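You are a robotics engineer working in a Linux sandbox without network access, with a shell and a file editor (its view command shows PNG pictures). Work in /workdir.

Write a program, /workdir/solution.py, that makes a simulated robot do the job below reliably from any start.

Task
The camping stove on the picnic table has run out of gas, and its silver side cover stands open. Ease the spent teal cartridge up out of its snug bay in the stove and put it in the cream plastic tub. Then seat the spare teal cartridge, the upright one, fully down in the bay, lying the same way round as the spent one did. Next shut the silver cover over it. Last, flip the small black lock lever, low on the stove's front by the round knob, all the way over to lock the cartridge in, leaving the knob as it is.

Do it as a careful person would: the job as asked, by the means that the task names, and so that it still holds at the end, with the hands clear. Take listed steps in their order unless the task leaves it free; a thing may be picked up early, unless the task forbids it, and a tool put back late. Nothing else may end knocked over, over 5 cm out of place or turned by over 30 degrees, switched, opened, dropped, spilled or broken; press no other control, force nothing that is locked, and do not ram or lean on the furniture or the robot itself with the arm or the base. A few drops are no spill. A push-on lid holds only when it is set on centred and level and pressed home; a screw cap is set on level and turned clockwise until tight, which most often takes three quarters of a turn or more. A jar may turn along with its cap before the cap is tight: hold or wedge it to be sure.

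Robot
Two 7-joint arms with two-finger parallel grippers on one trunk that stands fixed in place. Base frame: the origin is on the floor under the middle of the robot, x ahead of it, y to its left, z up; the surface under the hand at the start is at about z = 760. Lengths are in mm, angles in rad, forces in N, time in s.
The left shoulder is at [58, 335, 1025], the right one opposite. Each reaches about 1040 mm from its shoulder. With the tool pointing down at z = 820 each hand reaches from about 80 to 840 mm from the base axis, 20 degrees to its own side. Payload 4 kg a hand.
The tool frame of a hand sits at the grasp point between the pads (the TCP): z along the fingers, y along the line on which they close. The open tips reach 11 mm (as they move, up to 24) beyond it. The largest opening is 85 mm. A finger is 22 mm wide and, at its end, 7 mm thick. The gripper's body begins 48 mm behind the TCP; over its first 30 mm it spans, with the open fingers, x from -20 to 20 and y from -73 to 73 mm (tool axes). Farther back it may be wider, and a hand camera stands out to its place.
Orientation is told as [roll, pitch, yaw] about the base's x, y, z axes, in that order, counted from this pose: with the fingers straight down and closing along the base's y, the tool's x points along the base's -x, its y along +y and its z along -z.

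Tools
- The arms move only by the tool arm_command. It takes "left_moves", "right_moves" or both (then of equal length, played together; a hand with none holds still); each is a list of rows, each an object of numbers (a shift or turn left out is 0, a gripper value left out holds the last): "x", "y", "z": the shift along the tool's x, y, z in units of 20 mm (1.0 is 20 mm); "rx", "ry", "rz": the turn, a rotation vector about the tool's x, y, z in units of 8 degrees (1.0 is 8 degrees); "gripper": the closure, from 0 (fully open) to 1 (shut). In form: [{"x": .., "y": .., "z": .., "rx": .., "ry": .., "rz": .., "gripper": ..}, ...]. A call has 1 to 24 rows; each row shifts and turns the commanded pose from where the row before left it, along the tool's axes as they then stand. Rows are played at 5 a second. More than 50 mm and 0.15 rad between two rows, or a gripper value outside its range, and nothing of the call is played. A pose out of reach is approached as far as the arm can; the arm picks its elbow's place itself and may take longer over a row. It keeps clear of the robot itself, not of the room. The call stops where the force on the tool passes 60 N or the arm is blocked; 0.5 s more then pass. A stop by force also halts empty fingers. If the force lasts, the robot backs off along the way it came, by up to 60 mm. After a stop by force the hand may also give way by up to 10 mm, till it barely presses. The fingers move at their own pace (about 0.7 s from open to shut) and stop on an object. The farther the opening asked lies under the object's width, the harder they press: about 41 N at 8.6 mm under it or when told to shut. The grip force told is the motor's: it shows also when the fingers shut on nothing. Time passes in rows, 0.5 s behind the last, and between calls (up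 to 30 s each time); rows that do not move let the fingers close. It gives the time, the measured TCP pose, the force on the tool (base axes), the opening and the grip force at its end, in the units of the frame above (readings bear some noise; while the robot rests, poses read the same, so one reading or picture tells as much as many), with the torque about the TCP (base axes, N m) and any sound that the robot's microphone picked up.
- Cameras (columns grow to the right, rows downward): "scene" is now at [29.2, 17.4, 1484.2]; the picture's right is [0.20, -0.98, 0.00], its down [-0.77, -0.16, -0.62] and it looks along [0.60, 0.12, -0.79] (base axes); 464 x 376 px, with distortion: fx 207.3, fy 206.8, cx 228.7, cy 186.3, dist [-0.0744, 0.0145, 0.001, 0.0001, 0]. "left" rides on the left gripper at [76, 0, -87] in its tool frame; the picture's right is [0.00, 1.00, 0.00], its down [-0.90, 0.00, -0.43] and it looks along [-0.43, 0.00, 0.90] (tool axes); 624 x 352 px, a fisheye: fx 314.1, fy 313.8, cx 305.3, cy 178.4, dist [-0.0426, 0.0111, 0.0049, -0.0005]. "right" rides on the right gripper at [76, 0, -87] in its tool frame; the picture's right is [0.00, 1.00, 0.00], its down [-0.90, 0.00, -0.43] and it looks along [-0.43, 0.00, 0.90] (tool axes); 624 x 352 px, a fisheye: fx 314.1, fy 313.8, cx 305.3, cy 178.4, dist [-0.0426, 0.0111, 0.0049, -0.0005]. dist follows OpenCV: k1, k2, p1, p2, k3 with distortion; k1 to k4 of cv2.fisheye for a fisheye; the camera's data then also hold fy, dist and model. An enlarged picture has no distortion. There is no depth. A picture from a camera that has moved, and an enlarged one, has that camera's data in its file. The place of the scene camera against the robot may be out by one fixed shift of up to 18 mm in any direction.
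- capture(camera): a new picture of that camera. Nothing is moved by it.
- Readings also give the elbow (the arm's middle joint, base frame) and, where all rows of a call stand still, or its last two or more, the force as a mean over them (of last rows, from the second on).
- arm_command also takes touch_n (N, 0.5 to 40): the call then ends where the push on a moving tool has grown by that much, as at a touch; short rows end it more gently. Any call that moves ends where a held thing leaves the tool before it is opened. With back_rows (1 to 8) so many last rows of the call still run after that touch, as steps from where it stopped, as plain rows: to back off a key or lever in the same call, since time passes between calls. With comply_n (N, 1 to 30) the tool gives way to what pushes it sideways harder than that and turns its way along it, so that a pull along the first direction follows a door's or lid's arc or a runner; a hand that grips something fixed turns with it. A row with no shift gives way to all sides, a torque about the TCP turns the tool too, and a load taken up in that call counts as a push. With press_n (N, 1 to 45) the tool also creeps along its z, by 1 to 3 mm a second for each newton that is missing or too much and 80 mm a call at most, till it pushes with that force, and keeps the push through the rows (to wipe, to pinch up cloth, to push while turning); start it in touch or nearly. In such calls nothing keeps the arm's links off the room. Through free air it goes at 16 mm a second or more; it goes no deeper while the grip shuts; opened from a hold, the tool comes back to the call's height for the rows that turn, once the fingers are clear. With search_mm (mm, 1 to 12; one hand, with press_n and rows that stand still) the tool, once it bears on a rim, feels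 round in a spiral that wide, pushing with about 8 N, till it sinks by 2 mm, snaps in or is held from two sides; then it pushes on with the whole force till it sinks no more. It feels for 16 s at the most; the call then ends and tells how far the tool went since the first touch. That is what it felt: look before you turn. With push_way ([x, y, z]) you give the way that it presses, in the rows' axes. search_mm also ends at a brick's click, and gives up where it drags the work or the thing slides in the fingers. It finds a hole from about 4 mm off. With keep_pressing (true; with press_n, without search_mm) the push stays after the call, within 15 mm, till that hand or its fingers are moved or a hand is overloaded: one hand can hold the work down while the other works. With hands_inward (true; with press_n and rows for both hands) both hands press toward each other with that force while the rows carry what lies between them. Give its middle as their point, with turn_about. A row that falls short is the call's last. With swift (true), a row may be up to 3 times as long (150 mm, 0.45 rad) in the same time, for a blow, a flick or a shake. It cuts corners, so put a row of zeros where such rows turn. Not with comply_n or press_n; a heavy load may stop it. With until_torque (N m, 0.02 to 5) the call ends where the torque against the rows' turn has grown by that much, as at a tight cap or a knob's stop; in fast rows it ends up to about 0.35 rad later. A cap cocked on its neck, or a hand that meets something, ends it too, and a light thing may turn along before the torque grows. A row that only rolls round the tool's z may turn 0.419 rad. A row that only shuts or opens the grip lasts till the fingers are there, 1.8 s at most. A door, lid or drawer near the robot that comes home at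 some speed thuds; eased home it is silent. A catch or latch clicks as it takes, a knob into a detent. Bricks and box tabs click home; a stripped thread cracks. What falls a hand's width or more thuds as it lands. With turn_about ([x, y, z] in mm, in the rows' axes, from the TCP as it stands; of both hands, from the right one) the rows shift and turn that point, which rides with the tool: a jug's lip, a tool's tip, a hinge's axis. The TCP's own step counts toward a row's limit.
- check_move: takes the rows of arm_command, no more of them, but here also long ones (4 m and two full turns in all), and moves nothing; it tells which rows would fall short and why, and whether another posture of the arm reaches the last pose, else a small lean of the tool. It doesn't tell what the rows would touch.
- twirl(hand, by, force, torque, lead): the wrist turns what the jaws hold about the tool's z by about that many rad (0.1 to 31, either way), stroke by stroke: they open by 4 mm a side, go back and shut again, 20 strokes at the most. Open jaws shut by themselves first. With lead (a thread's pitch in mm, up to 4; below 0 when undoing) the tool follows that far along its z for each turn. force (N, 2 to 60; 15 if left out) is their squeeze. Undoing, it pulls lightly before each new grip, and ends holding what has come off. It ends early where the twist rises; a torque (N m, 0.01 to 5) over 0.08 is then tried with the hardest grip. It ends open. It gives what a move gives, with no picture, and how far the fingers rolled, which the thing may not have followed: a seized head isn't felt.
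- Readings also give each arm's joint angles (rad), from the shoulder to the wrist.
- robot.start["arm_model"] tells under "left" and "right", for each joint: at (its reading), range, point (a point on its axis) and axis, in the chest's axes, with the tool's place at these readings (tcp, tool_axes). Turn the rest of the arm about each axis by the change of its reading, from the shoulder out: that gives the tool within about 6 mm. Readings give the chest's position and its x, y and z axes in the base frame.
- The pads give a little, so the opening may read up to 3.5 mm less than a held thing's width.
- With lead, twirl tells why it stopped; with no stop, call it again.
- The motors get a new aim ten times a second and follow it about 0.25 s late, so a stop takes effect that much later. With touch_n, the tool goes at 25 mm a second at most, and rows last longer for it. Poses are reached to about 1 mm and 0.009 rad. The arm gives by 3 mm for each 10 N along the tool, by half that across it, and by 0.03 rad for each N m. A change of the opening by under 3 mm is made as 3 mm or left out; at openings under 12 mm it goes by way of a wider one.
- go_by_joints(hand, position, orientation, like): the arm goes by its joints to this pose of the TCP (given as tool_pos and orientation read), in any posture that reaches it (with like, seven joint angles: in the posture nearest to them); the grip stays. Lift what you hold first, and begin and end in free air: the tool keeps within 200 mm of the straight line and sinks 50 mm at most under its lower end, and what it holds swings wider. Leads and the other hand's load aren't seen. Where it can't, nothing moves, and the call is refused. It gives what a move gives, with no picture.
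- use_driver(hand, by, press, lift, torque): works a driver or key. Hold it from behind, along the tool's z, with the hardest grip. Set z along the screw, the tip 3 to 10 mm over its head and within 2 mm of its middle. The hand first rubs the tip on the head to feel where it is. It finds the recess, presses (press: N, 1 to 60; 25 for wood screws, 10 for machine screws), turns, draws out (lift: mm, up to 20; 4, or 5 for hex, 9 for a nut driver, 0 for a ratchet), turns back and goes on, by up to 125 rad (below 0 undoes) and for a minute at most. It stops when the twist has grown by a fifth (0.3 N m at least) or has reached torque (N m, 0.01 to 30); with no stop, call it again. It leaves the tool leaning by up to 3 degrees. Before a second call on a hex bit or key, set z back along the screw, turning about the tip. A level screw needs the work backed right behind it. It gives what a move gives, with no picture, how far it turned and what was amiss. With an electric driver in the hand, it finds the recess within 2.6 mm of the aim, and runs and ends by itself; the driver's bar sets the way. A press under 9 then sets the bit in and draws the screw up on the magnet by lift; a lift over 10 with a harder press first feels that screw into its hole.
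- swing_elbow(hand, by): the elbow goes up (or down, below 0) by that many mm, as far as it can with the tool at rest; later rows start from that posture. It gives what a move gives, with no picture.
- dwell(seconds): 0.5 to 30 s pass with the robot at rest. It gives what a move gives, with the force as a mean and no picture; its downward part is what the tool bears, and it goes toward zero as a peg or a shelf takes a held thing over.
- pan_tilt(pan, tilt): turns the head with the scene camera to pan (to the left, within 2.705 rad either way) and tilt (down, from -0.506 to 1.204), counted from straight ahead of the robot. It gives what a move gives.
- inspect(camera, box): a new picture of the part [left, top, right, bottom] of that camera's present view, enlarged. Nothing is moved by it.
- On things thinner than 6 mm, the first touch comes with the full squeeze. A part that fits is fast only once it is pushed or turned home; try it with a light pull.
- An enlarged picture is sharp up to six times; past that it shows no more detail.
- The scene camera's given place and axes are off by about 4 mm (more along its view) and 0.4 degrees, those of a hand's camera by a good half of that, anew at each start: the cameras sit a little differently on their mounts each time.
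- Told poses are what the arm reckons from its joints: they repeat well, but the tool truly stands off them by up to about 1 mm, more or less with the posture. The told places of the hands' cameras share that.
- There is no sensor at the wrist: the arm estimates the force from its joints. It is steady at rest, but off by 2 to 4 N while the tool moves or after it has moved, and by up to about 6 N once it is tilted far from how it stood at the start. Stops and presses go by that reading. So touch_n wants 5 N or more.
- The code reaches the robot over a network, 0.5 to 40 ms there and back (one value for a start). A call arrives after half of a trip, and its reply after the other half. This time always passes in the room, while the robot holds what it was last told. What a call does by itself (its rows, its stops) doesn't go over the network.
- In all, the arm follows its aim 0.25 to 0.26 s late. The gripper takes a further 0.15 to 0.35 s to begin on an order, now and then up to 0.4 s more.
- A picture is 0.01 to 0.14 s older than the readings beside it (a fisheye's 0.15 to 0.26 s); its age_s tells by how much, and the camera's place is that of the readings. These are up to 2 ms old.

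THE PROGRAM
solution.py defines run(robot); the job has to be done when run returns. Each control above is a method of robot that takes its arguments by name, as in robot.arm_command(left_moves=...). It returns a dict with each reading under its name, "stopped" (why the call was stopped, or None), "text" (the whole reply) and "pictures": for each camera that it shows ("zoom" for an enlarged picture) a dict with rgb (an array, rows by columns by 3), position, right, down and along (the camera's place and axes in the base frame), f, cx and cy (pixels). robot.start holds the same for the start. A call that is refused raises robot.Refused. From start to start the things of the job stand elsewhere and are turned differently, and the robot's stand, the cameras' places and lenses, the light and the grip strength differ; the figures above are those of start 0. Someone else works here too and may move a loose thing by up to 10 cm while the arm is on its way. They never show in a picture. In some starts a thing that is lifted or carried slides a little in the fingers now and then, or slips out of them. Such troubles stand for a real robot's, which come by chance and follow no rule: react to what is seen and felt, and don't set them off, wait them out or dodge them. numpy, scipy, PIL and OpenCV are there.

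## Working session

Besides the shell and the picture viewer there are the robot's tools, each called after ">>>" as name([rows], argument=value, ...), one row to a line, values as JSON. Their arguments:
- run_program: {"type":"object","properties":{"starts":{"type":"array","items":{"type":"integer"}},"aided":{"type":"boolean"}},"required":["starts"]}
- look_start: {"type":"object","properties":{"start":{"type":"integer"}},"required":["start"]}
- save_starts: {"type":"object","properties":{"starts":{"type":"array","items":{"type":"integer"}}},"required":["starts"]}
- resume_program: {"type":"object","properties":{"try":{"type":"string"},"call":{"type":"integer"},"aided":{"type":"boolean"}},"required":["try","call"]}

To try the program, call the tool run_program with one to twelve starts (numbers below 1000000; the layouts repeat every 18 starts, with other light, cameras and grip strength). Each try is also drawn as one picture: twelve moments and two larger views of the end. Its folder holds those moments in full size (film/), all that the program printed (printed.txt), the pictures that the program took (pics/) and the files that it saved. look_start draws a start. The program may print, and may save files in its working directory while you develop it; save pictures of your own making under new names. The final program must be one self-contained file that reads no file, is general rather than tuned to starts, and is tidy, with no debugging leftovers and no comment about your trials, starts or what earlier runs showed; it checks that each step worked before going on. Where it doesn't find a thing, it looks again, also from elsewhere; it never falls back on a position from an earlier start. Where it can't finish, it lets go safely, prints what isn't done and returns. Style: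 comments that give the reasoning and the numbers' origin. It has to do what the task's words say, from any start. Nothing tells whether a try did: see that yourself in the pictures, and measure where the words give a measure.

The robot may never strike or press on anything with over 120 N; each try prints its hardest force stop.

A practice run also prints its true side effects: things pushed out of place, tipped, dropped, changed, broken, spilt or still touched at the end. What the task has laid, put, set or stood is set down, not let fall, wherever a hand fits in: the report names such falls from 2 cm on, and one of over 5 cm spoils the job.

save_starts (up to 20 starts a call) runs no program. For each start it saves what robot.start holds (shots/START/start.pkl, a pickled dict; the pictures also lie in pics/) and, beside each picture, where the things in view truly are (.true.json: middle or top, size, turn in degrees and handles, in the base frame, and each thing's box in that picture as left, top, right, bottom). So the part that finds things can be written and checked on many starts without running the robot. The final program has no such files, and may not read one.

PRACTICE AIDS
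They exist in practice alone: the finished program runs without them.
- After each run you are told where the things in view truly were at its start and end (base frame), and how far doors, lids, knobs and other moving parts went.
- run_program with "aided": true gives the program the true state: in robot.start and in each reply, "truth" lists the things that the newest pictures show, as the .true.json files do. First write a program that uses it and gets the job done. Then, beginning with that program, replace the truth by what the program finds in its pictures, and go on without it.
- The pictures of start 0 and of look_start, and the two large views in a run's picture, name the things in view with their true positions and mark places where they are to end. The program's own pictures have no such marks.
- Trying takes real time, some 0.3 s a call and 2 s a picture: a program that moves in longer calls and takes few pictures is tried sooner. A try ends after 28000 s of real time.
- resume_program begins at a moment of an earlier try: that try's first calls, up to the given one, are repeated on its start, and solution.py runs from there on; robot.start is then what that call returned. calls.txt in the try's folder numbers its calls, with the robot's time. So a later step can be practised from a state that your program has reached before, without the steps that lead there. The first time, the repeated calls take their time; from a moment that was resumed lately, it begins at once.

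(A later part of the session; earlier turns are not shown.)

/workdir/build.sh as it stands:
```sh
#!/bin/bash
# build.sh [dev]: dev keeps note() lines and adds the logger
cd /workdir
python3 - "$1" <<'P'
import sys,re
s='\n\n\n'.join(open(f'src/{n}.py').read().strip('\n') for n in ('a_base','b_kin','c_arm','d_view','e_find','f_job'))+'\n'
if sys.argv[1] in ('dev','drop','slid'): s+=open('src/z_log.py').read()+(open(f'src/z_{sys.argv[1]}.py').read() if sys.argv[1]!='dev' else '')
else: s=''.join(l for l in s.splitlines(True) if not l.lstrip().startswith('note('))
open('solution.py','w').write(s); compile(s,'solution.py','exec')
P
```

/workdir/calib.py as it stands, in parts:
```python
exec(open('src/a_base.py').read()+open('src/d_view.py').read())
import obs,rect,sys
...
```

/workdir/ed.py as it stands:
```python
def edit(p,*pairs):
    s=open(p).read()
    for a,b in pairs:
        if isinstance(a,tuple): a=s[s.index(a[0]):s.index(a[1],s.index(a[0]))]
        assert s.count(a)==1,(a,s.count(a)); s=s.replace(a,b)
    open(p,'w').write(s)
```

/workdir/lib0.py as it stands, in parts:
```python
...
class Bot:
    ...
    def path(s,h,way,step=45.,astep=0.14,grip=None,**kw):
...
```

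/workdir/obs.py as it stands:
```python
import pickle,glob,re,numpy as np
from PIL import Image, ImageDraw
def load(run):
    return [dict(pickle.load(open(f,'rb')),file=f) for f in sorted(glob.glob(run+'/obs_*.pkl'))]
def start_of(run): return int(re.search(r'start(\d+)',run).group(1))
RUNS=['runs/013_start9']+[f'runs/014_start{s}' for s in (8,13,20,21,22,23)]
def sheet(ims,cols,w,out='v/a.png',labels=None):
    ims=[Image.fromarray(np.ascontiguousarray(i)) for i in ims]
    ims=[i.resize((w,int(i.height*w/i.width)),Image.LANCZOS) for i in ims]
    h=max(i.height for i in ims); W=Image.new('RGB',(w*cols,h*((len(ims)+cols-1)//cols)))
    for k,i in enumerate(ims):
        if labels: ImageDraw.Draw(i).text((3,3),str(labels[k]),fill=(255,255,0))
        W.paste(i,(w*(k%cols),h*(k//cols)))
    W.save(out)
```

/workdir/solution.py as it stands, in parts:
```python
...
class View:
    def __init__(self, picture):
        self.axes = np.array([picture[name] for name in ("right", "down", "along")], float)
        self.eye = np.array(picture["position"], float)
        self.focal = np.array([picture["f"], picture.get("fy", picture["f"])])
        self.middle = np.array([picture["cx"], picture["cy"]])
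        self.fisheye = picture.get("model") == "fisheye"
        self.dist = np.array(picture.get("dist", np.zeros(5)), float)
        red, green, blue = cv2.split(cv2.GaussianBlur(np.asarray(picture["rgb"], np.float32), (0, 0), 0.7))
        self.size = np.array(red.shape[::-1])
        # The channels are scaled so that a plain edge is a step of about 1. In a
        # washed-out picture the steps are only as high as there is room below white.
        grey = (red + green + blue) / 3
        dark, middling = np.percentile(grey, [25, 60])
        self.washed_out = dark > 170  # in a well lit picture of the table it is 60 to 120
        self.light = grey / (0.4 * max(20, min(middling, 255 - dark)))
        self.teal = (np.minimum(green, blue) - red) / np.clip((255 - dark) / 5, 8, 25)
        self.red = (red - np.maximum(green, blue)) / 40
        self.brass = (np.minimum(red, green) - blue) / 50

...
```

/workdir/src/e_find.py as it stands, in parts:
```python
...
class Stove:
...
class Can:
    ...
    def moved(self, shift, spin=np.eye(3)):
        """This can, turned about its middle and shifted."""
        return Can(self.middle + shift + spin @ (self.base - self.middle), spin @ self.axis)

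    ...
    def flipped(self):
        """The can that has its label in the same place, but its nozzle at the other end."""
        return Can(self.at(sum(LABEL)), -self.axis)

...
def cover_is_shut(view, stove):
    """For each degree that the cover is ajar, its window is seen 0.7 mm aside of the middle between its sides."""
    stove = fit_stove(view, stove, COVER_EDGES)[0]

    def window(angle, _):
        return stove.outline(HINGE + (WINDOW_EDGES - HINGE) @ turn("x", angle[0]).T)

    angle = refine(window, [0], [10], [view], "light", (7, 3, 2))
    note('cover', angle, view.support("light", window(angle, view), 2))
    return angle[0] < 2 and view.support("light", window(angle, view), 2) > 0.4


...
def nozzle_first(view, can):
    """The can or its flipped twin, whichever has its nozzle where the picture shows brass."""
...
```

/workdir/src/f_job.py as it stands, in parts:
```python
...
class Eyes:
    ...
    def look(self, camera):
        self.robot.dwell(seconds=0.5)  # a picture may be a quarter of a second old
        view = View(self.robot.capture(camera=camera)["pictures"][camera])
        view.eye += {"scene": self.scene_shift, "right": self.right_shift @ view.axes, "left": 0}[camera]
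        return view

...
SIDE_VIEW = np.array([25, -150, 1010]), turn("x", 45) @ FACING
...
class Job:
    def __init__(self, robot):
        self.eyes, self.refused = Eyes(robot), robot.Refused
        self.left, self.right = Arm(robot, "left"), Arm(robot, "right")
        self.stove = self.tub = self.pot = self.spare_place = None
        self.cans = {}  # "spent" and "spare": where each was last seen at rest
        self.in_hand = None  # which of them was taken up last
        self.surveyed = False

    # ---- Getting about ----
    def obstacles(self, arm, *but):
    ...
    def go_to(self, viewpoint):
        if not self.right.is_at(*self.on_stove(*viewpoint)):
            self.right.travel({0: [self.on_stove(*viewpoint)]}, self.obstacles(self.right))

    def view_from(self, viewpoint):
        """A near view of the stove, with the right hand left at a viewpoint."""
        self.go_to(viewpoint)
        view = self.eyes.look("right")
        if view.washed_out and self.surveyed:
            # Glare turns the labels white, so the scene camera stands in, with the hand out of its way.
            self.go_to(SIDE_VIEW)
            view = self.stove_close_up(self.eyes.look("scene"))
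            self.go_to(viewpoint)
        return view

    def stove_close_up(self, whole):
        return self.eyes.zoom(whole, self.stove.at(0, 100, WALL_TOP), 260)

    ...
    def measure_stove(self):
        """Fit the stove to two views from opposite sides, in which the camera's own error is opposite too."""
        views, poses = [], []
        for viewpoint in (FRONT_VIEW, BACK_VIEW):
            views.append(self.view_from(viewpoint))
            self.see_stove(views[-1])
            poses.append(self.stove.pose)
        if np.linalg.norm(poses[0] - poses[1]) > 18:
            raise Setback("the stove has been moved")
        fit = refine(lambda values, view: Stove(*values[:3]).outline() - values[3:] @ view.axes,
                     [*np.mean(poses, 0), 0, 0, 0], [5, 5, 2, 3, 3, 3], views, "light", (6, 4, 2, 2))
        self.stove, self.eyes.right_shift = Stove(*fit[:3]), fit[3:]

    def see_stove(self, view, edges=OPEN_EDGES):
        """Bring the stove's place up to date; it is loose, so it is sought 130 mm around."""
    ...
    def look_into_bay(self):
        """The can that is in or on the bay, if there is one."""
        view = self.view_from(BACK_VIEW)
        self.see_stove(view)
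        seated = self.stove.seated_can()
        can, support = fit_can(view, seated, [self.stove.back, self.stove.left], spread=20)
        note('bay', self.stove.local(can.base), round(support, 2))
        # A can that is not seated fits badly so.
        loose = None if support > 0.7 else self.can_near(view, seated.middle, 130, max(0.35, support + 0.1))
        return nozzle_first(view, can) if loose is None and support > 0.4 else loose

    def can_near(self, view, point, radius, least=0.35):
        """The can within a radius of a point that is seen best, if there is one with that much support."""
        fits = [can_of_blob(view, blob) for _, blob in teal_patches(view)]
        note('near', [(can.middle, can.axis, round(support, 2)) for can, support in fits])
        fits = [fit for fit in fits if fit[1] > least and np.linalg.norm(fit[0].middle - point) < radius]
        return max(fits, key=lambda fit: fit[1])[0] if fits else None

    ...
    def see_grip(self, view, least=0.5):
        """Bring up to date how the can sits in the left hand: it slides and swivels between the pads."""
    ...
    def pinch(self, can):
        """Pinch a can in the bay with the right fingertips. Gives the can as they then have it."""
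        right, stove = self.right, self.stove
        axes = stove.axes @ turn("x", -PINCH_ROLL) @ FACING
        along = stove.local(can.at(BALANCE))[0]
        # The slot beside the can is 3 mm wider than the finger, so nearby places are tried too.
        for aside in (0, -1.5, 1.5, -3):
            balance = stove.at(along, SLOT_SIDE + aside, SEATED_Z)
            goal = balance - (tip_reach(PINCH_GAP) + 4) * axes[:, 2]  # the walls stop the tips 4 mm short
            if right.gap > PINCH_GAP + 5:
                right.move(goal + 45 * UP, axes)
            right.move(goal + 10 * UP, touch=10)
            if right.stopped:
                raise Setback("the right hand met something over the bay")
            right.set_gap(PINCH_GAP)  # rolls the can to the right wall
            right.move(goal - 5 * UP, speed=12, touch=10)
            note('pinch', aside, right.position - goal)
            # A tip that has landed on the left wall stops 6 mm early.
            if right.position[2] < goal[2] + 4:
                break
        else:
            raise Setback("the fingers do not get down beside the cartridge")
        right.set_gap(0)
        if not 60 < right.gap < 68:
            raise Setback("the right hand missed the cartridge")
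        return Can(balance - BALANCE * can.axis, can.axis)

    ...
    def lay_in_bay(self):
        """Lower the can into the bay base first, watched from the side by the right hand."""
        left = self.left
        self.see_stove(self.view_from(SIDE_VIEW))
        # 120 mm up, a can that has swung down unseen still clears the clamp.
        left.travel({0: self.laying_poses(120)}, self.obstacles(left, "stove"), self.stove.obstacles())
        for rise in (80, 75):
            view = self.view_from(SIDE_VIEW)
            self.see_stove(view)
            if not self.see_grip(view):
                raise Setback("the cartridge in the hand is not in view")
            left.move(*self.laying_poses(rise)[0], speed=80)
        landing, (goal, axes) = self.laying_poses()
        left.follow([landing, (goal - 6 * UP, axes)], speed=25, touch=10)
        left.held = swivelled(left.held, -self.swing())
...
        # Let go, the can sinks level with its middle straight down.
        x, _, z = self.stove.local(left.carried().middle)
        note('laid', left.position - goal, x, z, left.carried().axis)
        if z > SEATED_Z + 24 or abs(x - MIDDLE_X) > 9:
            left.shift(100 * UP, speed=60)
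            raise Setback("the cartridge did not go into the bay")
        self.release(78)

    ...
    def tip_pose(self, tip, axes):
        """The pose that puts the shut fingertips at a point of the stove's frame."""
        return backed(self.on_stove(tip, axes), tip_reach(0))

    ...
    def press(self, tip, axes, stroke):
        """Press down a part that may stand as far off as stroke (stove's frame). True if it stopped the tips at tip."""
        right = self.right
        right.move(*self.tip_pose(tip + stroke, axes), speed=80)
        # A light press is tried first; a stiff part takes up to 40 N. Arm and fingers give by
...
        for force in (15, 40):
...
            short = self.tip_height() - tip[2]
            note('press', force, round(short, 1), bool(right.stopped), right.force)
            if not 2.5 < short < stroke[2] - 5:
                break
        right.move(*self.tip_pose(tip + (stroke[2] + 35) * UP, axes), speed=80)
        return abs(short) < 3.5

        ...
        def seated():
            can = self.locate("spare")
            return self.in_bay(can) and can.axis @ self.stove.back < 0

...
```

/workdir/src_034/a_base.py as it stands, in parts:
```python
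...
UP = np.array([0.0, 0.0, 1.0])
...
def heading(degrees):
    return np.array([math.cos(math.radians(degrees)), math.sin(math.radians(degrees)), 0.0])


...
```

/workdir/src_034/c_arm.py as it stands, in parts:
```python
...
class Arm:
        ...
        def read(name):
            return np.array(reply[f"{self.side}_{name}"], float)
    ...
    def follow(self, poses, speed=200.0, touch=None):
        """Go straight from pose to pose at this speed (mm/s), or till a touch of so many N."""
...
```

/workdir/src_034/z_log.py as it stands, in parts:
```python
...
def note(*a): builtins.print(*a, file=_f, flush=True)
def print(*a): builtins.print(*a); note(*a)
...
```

```bash
cd /workdir && python3 - <<'P'
from ed import edit
edit('src/f_job.py',
('''        # A can that is not seated fits badly so.
        loose = None if support > 0.7 else self.can_near(view, seated.middle, 130, max(0.35, support + 0.1))
        return nozzle_first(view, can) if loose is None and support > 0.4 else loose
''','''        # Its label is 10 mm off its middle, so only one way round does it lie between the lips.
        can = min(can, can.flipped(), key=lambda one: np.linalg.norm(one.middle - seated.middle))
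        # A can that is not seated fits badly so.
        loose = None if support > 0.7 else self.can_near(view, seated.middle, 130, max(0.35, support + 0.1))
        return can if loose is None and support > 0.4 else loose
'''),
('speed=12, touch=10','speed=8, touch=10'))
P
./build.sh dev
```

```text
(no output)
```

>>> run_program(starts=[24], aided=true)

```text
start 24: the program ran to its end; ended at 306 s after 158 calls; force stops 0; side effects: none; picture: runs/036_start24/film.png
truly, at the start (base frame, mm): butane cartridge middle [504.0, -127.0, 809.0], turned -90.0 degrees; mixing tub middle [433.0, 353.0, 823.0], turned 52.0 degrees; butane cartridge middle [702.0, 325.0, 851.0], turned 94.0 degrees; cartridge bay top [507.0, -122.0, 776.0], turned -90.0 degrees; cartridge cover middle [508.0, -211.0, 847.0], turned to 115.0 degrees (shut 0.0, open 115.0); cartridge lock lever middle [339.0, -83.0, 802.0], turned to 0.0 degrees (shut 0.0, open 50.0); stove knob middle [344.0, -129.0, 816.0], turned to 0.0 degrees (shut 0.0, open 160.0); cartridge clamp middle [622.0, -122.0, 816.0], slid to 0.0 (shut 0.0, open 43.0); butane stove middle [493.0, -2.0, 807.0], turned -90.0 degrees
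truly, at the end (base frame, mm): butane cartridge middle [433.0, 353.0, 855.0], turned -22.0 degrees; mixing tub middle [433.0, 353.0, 823.0], turned 52.0 degrees; butane cartridge middle [487.0, -125.0, 809.0], turned -90.0 degrees; cartridge cover middle [508.0, -121.0, 846.0], turned to -0.0 degrees (shut 0.0, open 115.0); cartridge lock lever middle [339.0, -83.0, 790.0], turned to 50.0 degrees (shut 0.0, open 50.0)
truly, parts that move: cartridge cover turns from 0 (shut) to 115 (open) degrees: 115 at the start, -0 to 115 on the way, -0 at the end; cartridge lock lever turns from 0 (shut) to 50 (open) degrees: 0 at the start, 0 to 50 on the way, 50 at the end; stove knob turns from 0 (shut) to 160 (open) degrees: 0 at the start, 0 to 0 on the way, 0 at the end; cartridge clamp slides from 0 (shut) to 43 (open) mm: 0 at the start, 0 to 43 on the way, 43 at the end
Setback: the cartridge did not go into the bay.
Done.
```

```bash
cd /workdir && grep -n "^grip\|^laid\|^stove\|^cover\|^press\|Setback\|^bay\|thud" runs/036_start24/log.txt | cut -c1-150; python3 - <<'P'
import obs
O=[o for o in obs.load('runs/036_start24') if o['kind']=='inspect']
obs.sheet([o['pic']['rgb'] for o in O[3:]],4,400,'v/a.png',[o['file'][-7:-4] for o in O[3:]])
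P
```

```text
8:stove [-27.41   8.64  -0.45] 0.47 151
12:stove [2.33 0.09 0.4 ] 0.54 151
20:stove [0.32 0.12 0.27] 0.81 151
21:bay [ 88.94  -5.32 809.  ] 0.83
56:grip [-22.6    0.    40.44] 45.2 0.8 was [-29.7   0.   35.7]
92:stove [-1.36  0.11 -1.22] 0.45 151
99:stove [ 0.43 -1.54  0.37] 0.51 71
100:grip [-14.65   0.    21.35] 37.6 0.51 was [-13.93   0.    19.75]
104:stove [-0.2   0.27  0.49] 0.5 86
105:grip [-14.71   0.    20.71] 37.1 0.5 was [-14.65   0.    21.35]
111:grip [-42.17  -0.    13.55] 34.1 0.33 was [-14.71   0.    20.71]
112:laid [ 0.08 -0.54 -1.41] 18.92565209621929 843.2553394957858 [-0.99  0.    0.13]
115:Setback: the cartridge did not go into the bay.
119:stove [-0.02  1.03 -0.85] 0.42 151
124:stove [-0.02 -1.24  0.44] 0.5 71
125:grip [-13.52  -0.    23.74] 39.3 0.58 was [-42.17  -0.    13.55]
129:stove [ 0.01 -0.76  0.08] 0.49 86
130:grip [-13.74  -0.    23.61] 39.5 0.52 was [-13.52  -0.    23.74]
138:grip [-39.45  -0.    12.24] 55.5 0.34 was [-14.14  -0.    23.25]
139:laid [-0.9  -1.12 -0.75] -2.950348791871279 823.06408022584 [-0.99  0.01  0.15]
153:stove [1.12 2.15 0.65] 0.81 151
154:bay [ 89.25  -2.64 809.  ] 0.91
160:press 15 -1.4 True [-0.1 -0.2  1.6]
170:stove [-2.78 -0.41 -0.78] 0.82 80
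183:press 15 -1.4 False [-3.9 -3.4 21.7]
191:stove [1.53 0.13 0.53] 0.66 141
192:cover [-1.8] 0.4214084545891869
199:stove [0.01 0.02 0.01] 0.66 141
208:press 15 -0.5 True [-0.2 -0.8  1.3]
```

View /workdir/v/a.png

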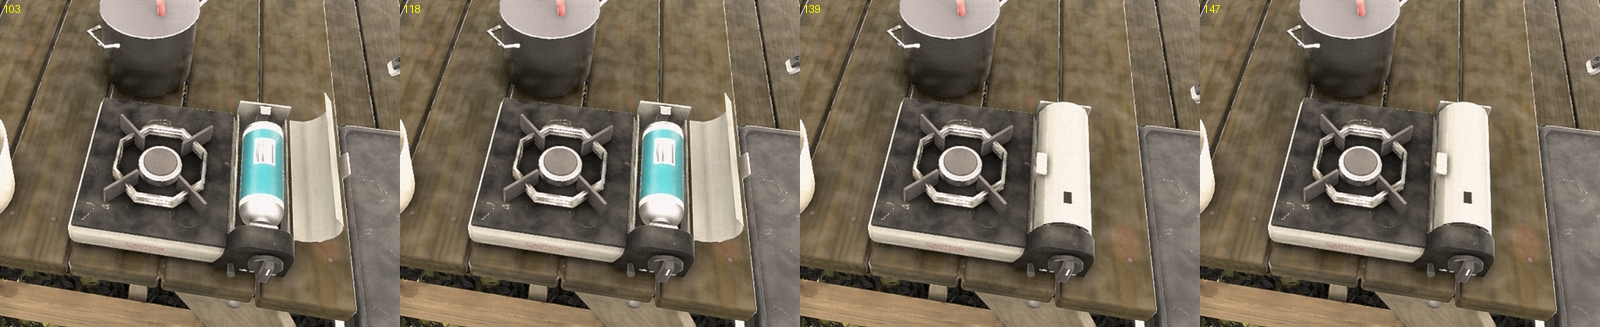

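```bash
cd /workdir && grep -h "^press 40" runs/0[23]*/log.txt | head; grep -B12 -A8 "Setback" runs/033_start116/log.txt | cut -c1-150 | tail -32; python3 - <<'P'
import obs,glob,numpy as np
for run in ['runs/036_start24']:
    print([(o['file'][-7:-4],int(np.percentile(np.asarray(o['pic']['rgb']).mean(-1),25))) for o in obs.load(run) if o['camera']=='right'])
m=[max(int(np.percentile(np.asarray(o['pic']['rgb']).mean(-1),25)) for o in obs.load(run) if o['camera']=='right') for run in glob.glob('runs/03[34]_*')+glob.glob('runs/028_*')]
print(sorted(m))
P
```

```text
  #113 capture right
stove [-0.03 -0.05 -0.02] 0.87 141
  #114 214.3 arm r 404.0 48.2 1010.0 o 0 0 -1 F -1.1 0.2 0.6 gap 0.0 22
  #115 216.5 go_ r 275.8 90.5 926.7 o -7 -10 1 F -2.1 2.0 0.0 gap 0.0 22
  #116 218.2 arm r 277.2 92.1 845.8 o -7 -10 1 F -2.7 0.7 0.2 gap 0.0 21
  #117 223.5 arm r 276.8 91.3 822.3 o -7 -10 1 F -2.5 -0.5 2.0 gap 0.0 21
  #     TRUE car[453, 47, 809] y89 t90
  #118 227.6 arm r 275.4 97.0 808.5 o -6 -10 2 F -3.5 8.2 9.1 gap 0.0 21 heard: click
  #     TRUE car[436, 46, 809] y90 t90
press 15 -8.8 False [-3.5  8.2  9.1]
  #119 229.1 arm r 276.3 91.0 881.7 o -7 -10 1 F -3.4 1.5 0.6 gap 0.0 21
  #     TRUE car[438, 44, 809] y90 t90 sto[442, 164, 807] y-89 t0
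Setback: the lever has not gone over.
  #120 230.8 arm r 262.3 101.1 959.6 o -7 -10 1 F -0.7 0.1 -0.3 gap 0.0 21
  #121 232.3 arm r 262.2 100.8 959.2 o -7 -10 1 F -1.9 0.7 0.2 gap 84.7 0
  #122 234.6 go_ r 405.5 47.8 1010.2 o 0 0 0 F -2.0 1.1 0.2 gap 84.7 0
  #124 capture right
stove [ 1.56 -2.79  0.87] 0.87 141
  #125 237.5 arm r 405.2 47.8 1010.2 o 0 0 0 F -2.0 1.2 0.2 gap 0.0 20
  #126 239.7 go_ r 277.2 85.7 927.2 o -7 -10 2 F -2.5 2.4 -0.1 gap 0.0 20
  #127 241.4 arm r 277.5 85.1 845.5 o -7 -10 2 F -1.1 0.5 1.6 gap 0.0 20
[('008', 208), ('012', 197), ('014', 192), ('065', 156), ('069', 153), ('072', 153), ('076', 163), ('080', 163), ('083', 163), ('086', 148), ('090', 160), ('099', 205), ('114', 205), ('135', 207), ('143', 219)]
[63, 69, 71, 71, 72, 73, 75, 76, 78, 78, 79, 80, 81, 82, 83, 83, 83, 83, 84, 88, 90, 92, 92, 92, 98, 99, 100, 102, 108, 110, 110, 122]
```

```bash
cd /workdir && python3 - <<'P'
from ed import edit
edit('src/d_view.py',
('''dark > 170  # in a well lit picture of the table it is 60 to 120''','''dark > 160  # in a well exposed picture of the table it is under 125'''))
edit('src/f_job.py',
('''        self.go_to(viewpoint)
        view = self.eyes.look("right")
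        if view.washed_out and self.surveyed:
            # Glare turns the labels white, so the scene camera stands in, with the hand out of its way.
            self.go_to(SIDE_VIEW)
            view = self.stove_close_up(self.eyes.look("scene"))
            self.go_to(viewpoint)
        return view
''','''        if not (self.glare and self.surveyed):
            self.go_to(viewpoint)
            return self.eyes.look("right")
        # Glare turns the labels white, so the scene camera stands in, with the hand out of its way.
        self.go_to(SIDE_VIEW)
        view = self.stove_close_up(self.eyes.look("scene"))
        self.go_to(viewpoint)
        return view
'''),
('''        self.surveyed = False
''','''        self.surveyed = False
        self.glare = False  # whether the right camera's pictures are washed out
'''),
('''        self.stove, self.eyes.right_shift = Stove(*fit[:3]), fit[3:]
''','''        self.stove, self.eyes.right_shift = Stove(*fit[:3]), fit[3:]
        self.glare = all(view.washed_out for view in views)
'''),
('''        # A light press is tried first; a stiff part takes up to 40 N. Arm and fingers give by
        # up to 0.6 mm for each N, so the aim lies that far beyond the stop. It is eased home at 3 mm/s.
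        for force in (15, 40):
            right.follow([self.tip_pose(tip - depth * UP, axes) for depth in (0, 0.6 * force + 5)], speed=3, touch=force)
''','''        # A light, slow press eases it home; a stiff part takes up to 40 N. Arm and fingers
        # give by up to 0.6 mm for each N, so the aim lies that far beyond the stop.
        for force, speed in ((15, 3), (40, 12)):
            right.follow([self.tip_pose(tip - depth * UP, axes) for depth in (0, 0.6 * force + 5)], speed, touch=force)
'''))
P
./build.sh dev
```

```text
(no output)
```

>>> run_program(starts=[24], aided=true)

```text
start 24: the program ran to its end; ended at 496 s after 330 calls; force stops 0; side effects: none; picture: runs/037_start24/film.png
truly, at the start (base frame, mm): butane cartridge middle [504.0, -127.0, 809.0], turned -90.0 degrees; mixing tub middle [433.0, 353.0, 823.0], turned 52.0 degrees; butane cartridge middle [702.0, 325.0, 851.0], turned 94.0 degrees; cartridge bay top [507.0, -122.0, 776.0], turned -90.0 degrees; cartridge cover middle [508.0, -211.0, 847.0], turned to 115.0 degrees (shut 0.0, open 115.0); cartridge lock lever middle [339.0, -83.0, 802.0], turned to 0.0 degrees (shut 0.0, open 50.0); stove knob middle [344.0, -129.0, 816.0], turned to 0.0 degrees (shut 0.0, open 160.0); cartridge clamp middle [622.0, -122.0, 816.0], slid to 0.0 (shut 0.0, open 43.0); butane stove middle [493.0, -2.0, 807.0], turned -90.0 degrees
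truly, at the end (base frame, mm): butane cartridge middle [435.0, 353.0, 855.0], turned -24.0 degrees; mixing tub middle [433.0, 353.0, 823.0], turned 52.0 degrees; butane cartridge middle [658.0, 271.0, 851.0], turned -42.0 degrees; cartridge bay top [507.0, -122.0, 776.0], turned -90.0 degrees; cartridge cover middle [508.0, -211.0, 847.0], turned to 115.0 degrees (shut 0.0, open 115.0); cartridge lock lever middle [339.0, -83.0, 802.0], turned to 0.1 degrees (shut 0.0, open 50.0)
truly, parts that move: cartridge cover turns from 0 (shut) to 115 (open) degrees: 115 at the start, 115 to 115 on the way, 115 at the end; cartridge lock lever turns from 0 (shut) to 50 (open) degrees: 0 at the start, 0 to 0.1 on the way, 0.1 at the end; stove knob turns from 0 (shut) to 160 (open) degrees: 0 at the start, 0 to 0 on the way, 0 at the end; cartridge clamp slides from 0 (shut) to 43 (open) mm: 0 at the start, 0 to 0.1 on the way, 0.1 at the end
Setback: the cartridge in the hand is not in view.
Setback: the cartridge in the hand is not in view.
Setback: the spare cartridge does not lie in the bay.
Setback: the cartridge in the hand is not in view.
Setback: the cartridge in the hand is not in view.
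Setback: the spare cartridge does not lie in the bay.
Setback: the cartridge in the hand is not in view.
Setback: the cartridge in the hand is not in view.
Setback: the spare cartridge does not lie in the bay.
Setback: the cartridge in the hand is not in view.
Setback: the cartridge in the hand is not in view.
Setback: the spare cartridge does not lie in the bay.
Setback: the cartridge in the hand is not in view.
Setback: the cartridge in the hand is not in view.
Setback: the spare cartridge does not lie in the bay.
Setback: the cartridge in the hand is not in view.
Setback: the cartridge in the hand is not in view.
Setback: the spare cartridge does not lie in the bay.
Setback: the cartridge in the hand is not in view.
Setback: the cartridge in the hand is not in view.
Setback: the spare cartridge does not lie in the bay.
Not done: seat the spare cartridge; shut the cover; flip the lock lever.
```

```bash
cd /workdir && grep -n "^grip\|^laid\|^stove\|^cover\|^press\|Setback\|^bay\|thud" runs/037_start24/log.txt | cut -c1-150 | head -50; python3 - <<'P'
import obs
O=[o for o in obs.load('runs/037_start24') if o['kind']=='inspect']
obs.sheet([o['pic']['rgb'] for o in O[3:11]],4,400,'v/a.png',[o['file'][-7:-4] for o in O[3:11]])
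P
```

```text
8:stove [-28.     8.46  -0.62] 0.48 151
12:stove [1.48 0.47 0.2 ] 0.52 151
19:stove [0.82 0.03 0.39] 0.81 151
20:bay [ 89.05  -5.38 809.  ] 0.83
56:grip [-24.17  -0.    38.32] 46.0 0.78 was [-29.7   0.   35.7]
92:stove [-0.02  0.01  0.01] 0.81 151
100:stove [0.   0.11 0.07] 0.74 127
101:grip [-17.16  -0.    30.17] 37.4 0.3 was [-13.93   0.    19.75]
102:Setback: the cartridge in the hand is not in view.
105:stove [-0.18  0.01 -0.04] 0.75 127
109:stove [-0.18 -0.01 -0.08] 0.74 127
110:grip [-16.24   0.    27.94] 37.4 0.29 was [-13.93   0.    19.75]
111:Setback: the cartridge in the hand is not in view.
132:Setback: the spare cartridge does not lie in the bay.
154:stove [ 0.34 -0.07  0.02] 0.8 151
164:stove [-0.2   0.07  0.02] 0.74 127
165:grip [-18.13   0.    30.75] 37.6 0.29 was [-13.93   0.    19.75]
166:Setback: the cartridge in the hand is not in view.
169:stove [0.21 0.04 0.06] 0.74 127
173:stove [-0.1  -0.04 -0.05] 0.74 127
174:grip [-17.5   -0.    30.44] 37.5 0.3 was [-13.93   0.    19.75]
175:Setback: the cartridge in the hand is not in view.
196:Setback: the spare cartridge does not lie in the bay.
219:stove [ 0.11 -0.11 -0.02] 0.8 151
226:stove [-0.05  0.12  0.07] 0.75 127
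227:grip [-18.16   0.    31.57] 37.3 0.29 was [-13.93   0.    19.75]
228:Setback: the cartridge in the hand is not in view.
231:stove [-0.08  0.01 -0.06] 0.74 127
235:stove [-0.01 -0.02  0.04] 0.75 127
236:grip [-16.78   0.    27.32] 37.8 0.29 was [-13.93   0.    19.75]
237:Setback: the cartridge in the hand is not in view.
259:Setback: the spare cartridge does not lie in the bay.
281:stove [ 0.25 -0.07 -0.03] 0.79 151
289:stove [-0.18  0.06  0.04] 0.75 127
290:grip [-19.91  -0.    27.55] 33.7 0.31 was [-13.93   0.    19.75]
291:Setback: the cartridge in the hand is not in view.
295:stove [ 0.03 -0.06  0.  ] 0.75 127
299:stove [-0.25  0.01 -0.06] 0.74 127
300:grip [-18.48  -0.    25.77] 34.3 0.3 was [-13.93   0.    19.75]
301:Setback: the cartridge in the hand is not in view.
321:Setback: the spare cartridge does not lie in the bay.
345:stove [0.41 0.   0.02] 0.8 151
352:stove [-0.2   0.07  0.02] 0.74 127
353:grip [-17.26  -0.    27.9 ] 34.2 0.31 was [-13.93   0.    19.75]
354:Setback: the cartridge in the hand is not in view.
357:stove [-0.09 -0.01 -0.01] 0.75 127
362:stove [-0.02  0.02 -0.04] 0.74 127
363:grip [-17.31  -0.    25.92] 34.4 0.32 was [-13.93   0.    19.75]
364:Setback: the cartridge in the hand is not in view.
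383:Setback: the spare cartridge does not lie in the bay.
```

View /workdir/v/a.png

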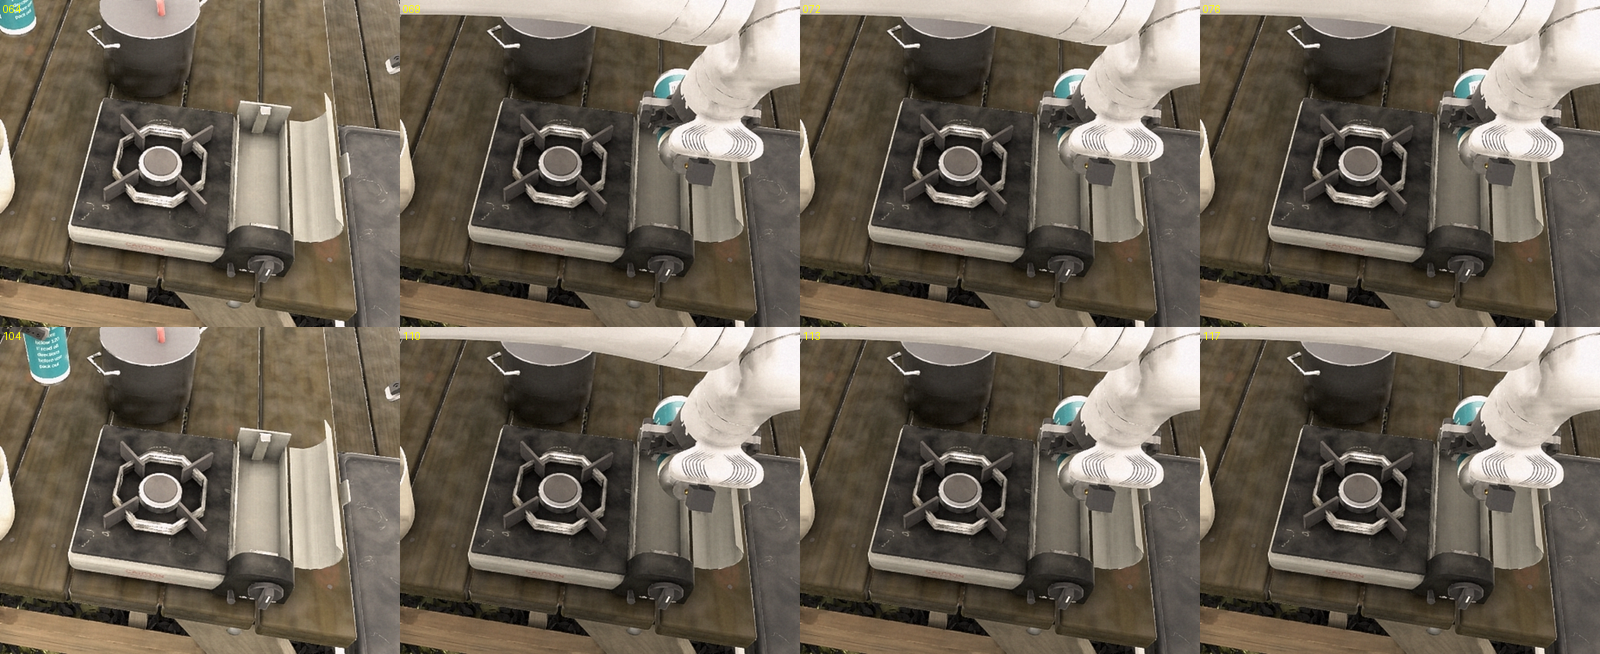

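```bash
cd /workdir && python3 - <<'P'
from ed import edit
edit('src/f_job.py',
('''            view = self.view_from(SIDE_VIEW)
            self.see_stove(view)
            if not self.see_grip(view):
''','''            self.see_stove(self.view_from(SIDE_VIEW))
            # The hand hides its can from the head; in glare, the label's shaded side has to do.
            if not self.see_grip(self.eyes.look("right"), least=0.35 if self.glare else 0.5):
'''),
('''        self.see_grip(self.view_from(SIDE_VIEW), least=0.3)  # the walls hide half of it now
''','''        if not self.glare:
            self.see_grip(self.eyes.look("right"), least=0.3)  # the walls hide its lower half now
'''))
P
./build.sh dev
```

```text
(no output)
```

>>> run_program(starts=[24], aided=true)

```text
start 24: the program ran to its end; ended at 266 s after 136 calls; force stops 0; side effects: none; picture: runs/038_start24/film.png
truly, at the start (base frame, mm): butane cartridge middle [504.0, -127.0, 809.0], turned -90.0 degrees; mixing tub middle [433.0, 353.0, 823.0], turned 52.0 degrees; butane cartridge middle [702.0, 325.0, 851.0], turned 94.0 degrees; cartridge bay top [507.0, -122.0, 776.0], turned -90.0 degrees; cartridge cover middle [508.0, -211.0, 847.0], turned to 115.0 degrees (shut 0.0, open 115.0); cartridge lock lever middle [339.0, -83.0, 802.0], turned to 0.0 degrees (shut 0.0, open 50.0); stove knob middle [344.0, -129.0, 816.0], turned to 0.0 degrees (shut 0.0, open 160.0); cartridge clamp middle [622.0, -122.0, 816.0], slid to 0.0 (shut 0.0, open 43.0); butane stove middle [493.0, -2.0, 807.0], turned -90.0 degrees
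truly, at the end (base frame, mm): butane cartridge middle [431.0, 353.0, 855.0], turned -27.0 degrees; mixing tub middle [433.0, 353.0, 823.0], turned 52.0 degrees; butane cartridge middle [487.0, -122.0, 809.0], turned -90.0 degrees; cartridge cover middle [508.0, -121.0, 846.0], turned to -0.0 degrees (shut 0.0, open 115.0); cartridge lock lever middle [339.0, -83.0, 790.0], turned to 50.0 degrees (shut 0.0, open 50.0)
truly, parts that move: cartridge cover turns from 0 (shut) to 115 (open) degrees: 115 at the start, -0 to 115 on the way, -0 at the end; cartridge lock lever turns from 0 (shut) to 50 (open) degrees: 0 at the start, 0 to 50 on the way, 50 at the end; stove knob turns from 0 (shut) to 160 (open) degrees: 0 at the start, 0 to 0 on the way, 0 at the end; cartridge clamp slides from 0 (shut) to 43 (open) mm: 0 at the start, 0 to 43 on the way, 43 at the end
Done.
```

```bash
cd /workdir && grep -n "^grip\|^laid\|^stove\|^cover\|^press\|Setback\|^bay\|thud" runs/038_start24/log.txt | cut -c1-150 | head -40
```

```text
8:stove [-27.9    8.61  -0.6 ] 0.47 151
12:stove [2.01 0.18 0.52] 0.51 151
19:stove [0.66 0.03 0.35] 0.81 151
20:bay [ 89.04  -5.37 809.  ] 0.83
56:grip [-14.72   0.    56.73] 64.6 0.87 was [-29.7   0.   35.7]
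94:stove [-0.03 -0.02  0.02] 0.81 151
102:stove [-0.17  0.09  0.02] 0.75 127
105:grip [-15.8   -0.    16.79] 32.6 0.47 was [-13.93   0.    19.75]
111:stove [0.23 0.24 0.13] 0.74 118
113:grip [-16.06   0.    16.52] 31.9 0.47 was [-15.8   -0.    16.79]
118:laid [ 0.07 -0.48 -1.36] -2.6823434999879816 826.1136898234337 [-0.98 -0.    0.2 ]
129:stove [ 0.19 -0.27 -0.08] 0.81 151
130:bay [ 92.23  -0.72 809.  ] 0.92
137:press 15 -1.6 True [1.7 0.3 1.7]
146:stove [-2.67 -0.31 -0.76] 0.82 80
159:press 15 -1.4 False [-4.5 -4.2 22.9]
165:stove [ 1.12 -0.01  0.38] 0.66 141
166:cover [-1.7] 0.4356044381358794
172:stove [0.15 0.01 0.03] 0.66 141
181:press 15 -0.7 True [-0.8 -1.1  0.7]
```

```bash
cd /workdir && sed -i 's/window(angle, view), 2) > 0.4/window(angle, view), 2) > 0.3/' src/e_find.py; grep -H "Setback\|Not done" runs/02[3578]_*/printed.txt runs/03[34]_*/printed.txt | grep -v start24 | sed 's/runs.//; s/.printed.txt//' | uniq -c | cut -c1-140; python3 - <<'P'
import glob,re
# did anything get moved by someone else in the aided logs?
for r in sorted(glob.glob('runs/02[357]_*')+glob.glob('runs/033_*')):
    t=open(r+'/log.txt').read()
    tubs=re.findall(r'tub\[(\d+), (-?\d+), \d+\]',t); st=re.findall(r'sto\[(\d+), (-?\d+), \d+\]',t)
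    cars=set(re.findall(r'car\[(\d+), (-?\d+), 851\] y-?\d+ t0(?! in)',t))
    f=lambda a:max((abs(int(x)-int(a[0][0]))+abs(int(y)-int(a[0][1])) for x,y in a),default=0)
    print(r[5:],f(tubs),f(st),f(list(cars)),end=' | ')
P
```

```text
      7 023_start3:Setback: the right arm finds no free way.
      1 023_start3:Not done: flip the lock lever.
      1 023_start7:Setback: the lever has not gone over.
      7 023_start9:Setback: the left arm finds no free way.
      1 023_start9:Not done: seat the spare cartridge; shut the cover; flip the lock lever.
      1 025_start12:Setback: the cartridge slipped out of the left hand.
      6 025_start12:Setback: the left arm finds no free way.
      1 025_start12:Not done: put the spent cartridge in the tub; seat the spare cartridge; shut the cover; flip the lock lever.
      1 025_start16:Setback: the cartridge slipped out of the left hand.
      5 028_start106:Setback: the cartridge did not go into the bay.
      9 028_start106:Setback: the left arm finds no free way.
      1 028_start106:Not done: seat the spare cartridge; shut the cover; flip the lock lever.
      1 028_start114:Setback: the cartridge slipped out of the left hand.
      1 033_start116:Setback: the lever has not gone over.
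023_start0 0 0 0 | 023_start1 0 0 0 | 023_start10 0 0 0 | 023_start24 0 10 37 | 023_start3 0 0 0 | 023_start6 0 0 0 | 023_start7 0 1 0 | 023_start9 0 0 20 | 025_start11 0 0 0 | 025_start12 0 5 0 | 025_start13 0 0 0 | 025_start14 0 0 0 | 025_start15 0 0 0 | 025_start16 0 5 24 | 025_start17 0 0 0 | 025_start26 0 0 0 | 025_start27 0 0 0 | 025_start3 0 0 0 | 025_start8 0 0 0 | 025_start9 0 0 0 | Traceback (most recent call last):
  File "<stdin>", line 4, in <module>
FileNotFoundError: [Errno 2] No such file or directory: 'runs/027_start11/log.txt'
```

```bash
cd /workdir && python3 - <<'P'
import glob,re,os,numpy as np
def vec(s): return np.array([float(x) for x in s.split()])
for r in sorted(glob.glob('runs/02[3568]_*')+glob.glob('runs/03[234]_*')):
    if not os.path.exists(r+'/log.txt'): continue
    t=open(r+'/log.txt').read()
    tubs=[vec(x) for x in re.findall(r'^tub \[([^\]]*)\]',t,re.M)]
    sp=[vec(x) for x in re.findall(r'^(?:located spare|pick) \[([^\]]*)\]',t,re.M)]; sp=[s for s in sp if s[2]>845]
    st=[vec(x) for x in re.findall(r'^stove \[([^\]]*)\]',t,re.M)][2:]
    a=max((np.linalg.norm(x-tubs[0]) for x in tubs),default=0); b=max((np.linalg.norm(x-sp[0]) for x in sp),default=0); c=max((np.linalg.norm(x[:2]) for x in st),default=0)
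    if max(a,b,c)>10: print(r,round(a),round(b),round(c))
P
cat src/z_drop.py; ls runs | sed 's/_.*//' | uniq -c | tr '\n' ' '
```

```text
runs/023_start24 1 11 4
runs/025_start16 1 18 4
runs/026_start12 2 484 1
runs/026_start28 0 225 2
runs/026_start29 0 78 1
runs/026_start33 1 361 1
runs/032_start106 1 19 4
runs/032_start2 0 73 4
runs/032_start8 0 65 1


# ---- development only: drop a can on purpose ----
_travel, _swing = Arm.travel, Arm.swing
_plan = {}
def _drop(arm):
    note('DROP at', arm.position)
    _plan['done'] = True
    arm.robot.arm_command(left_moves=[{'gripper': 0.1}])
    arm.command([{'gripper': 1.0}])
def travel(self, options, obstacles, on_the_way=()):
    if self.side == 'left' and self.held and not _plan.get('done'):
        if not _plan:
            g = np.random.default_rng(int(abs(self.robot.start['left_tool_pos'][0]) * 10))
            _plan.update(spare=g.random() < 0.6, share=g.uniform(0, 0.85))
        if _plan['spare'] == (len(options) == 1):
            q = self.choices(options, obstacles)[0][1]
            way = [self.joints, *self.route(q, [*obstacles, *on_the_way])]
            t = _plan['share'] * (len(way) - 1); k = int(t)
            for c in way[1:k + 1]: self.swing(c)
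            self.swing(way[k] + (way[k + 1] - way[k]) * (t - k))
            _drop(self)
    return _travel(self, options, obstacles, on_the_way)
Arm.travel = travel
      1 002       1 003       1 004       1 005       1 006       1 007       1 008       6 009       3 010       2 011      12 012       1 013       6 014       1 015       1 017       1 021       4 022       8 023       1 024      12 025       6 026       1 027      12 028       1 029       1 030       1 031       6 032       8 033      12 034       1 035       1 036       1 037       1 038 
```

```bash
cd /workdir && cat > src/z_moved.py <<'P'


# ---- development only: make the beliefs stale, as if things had been moved ----
_g = []
_done = set()
def _off(job, key):
    if not _g: _g.append(np.random.default_rng(int(abs(job.eyes.robot.start['left_tool_pos'][0]) * 10)))
    if key in _done: return np.zeros(3)
    _done.add(key)
    d = _g[0].uniform(60, 100) * heading(_g[0].uniform(0, 360))
    note('STALE', key, d)
    return d
def _stove(job, key):
    d = _off(job, key)
    if d.any():
        job.stove = Stove(*(job.stove.pose + [d[0], d[1], _g[0].uniform(-8, 8)]))
        if key == 'bin': job.cans['spent'] = job.cans['spent'].moved(d)
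def _wrap(name, before):
    f = getattr(Job, name)
    def g(self, *a, **k):
        before(self)
        return f(self, *a, **k)
    setattr(Job, name, g)
def _spare(j): j.cans[j.in_hand] = j.cans[j.in_hand].moved(_off(j, 'spare'))
def _tub(j): j.tub = j.tub + _off(j, 'tub')
_wrap('pick_up', _spare); _wrap('stand_in_tub', _tub)
_wrap('bin_spent', lambda j: _stove(j, 'bin')); _wrap('lay_in_bay', lambda j: _stove(j, 'lay'))
_wrap('shut_cover', lambda j: _stove(j, 'cover')); _wrap('lock', lambda j: _stove(j, 'lock'))
P
sed -i "s/('dev','drop','slid')/('dev','drop','slid','moved')/" build.sh && ./build.sh moved
```

```text
(no output)
```

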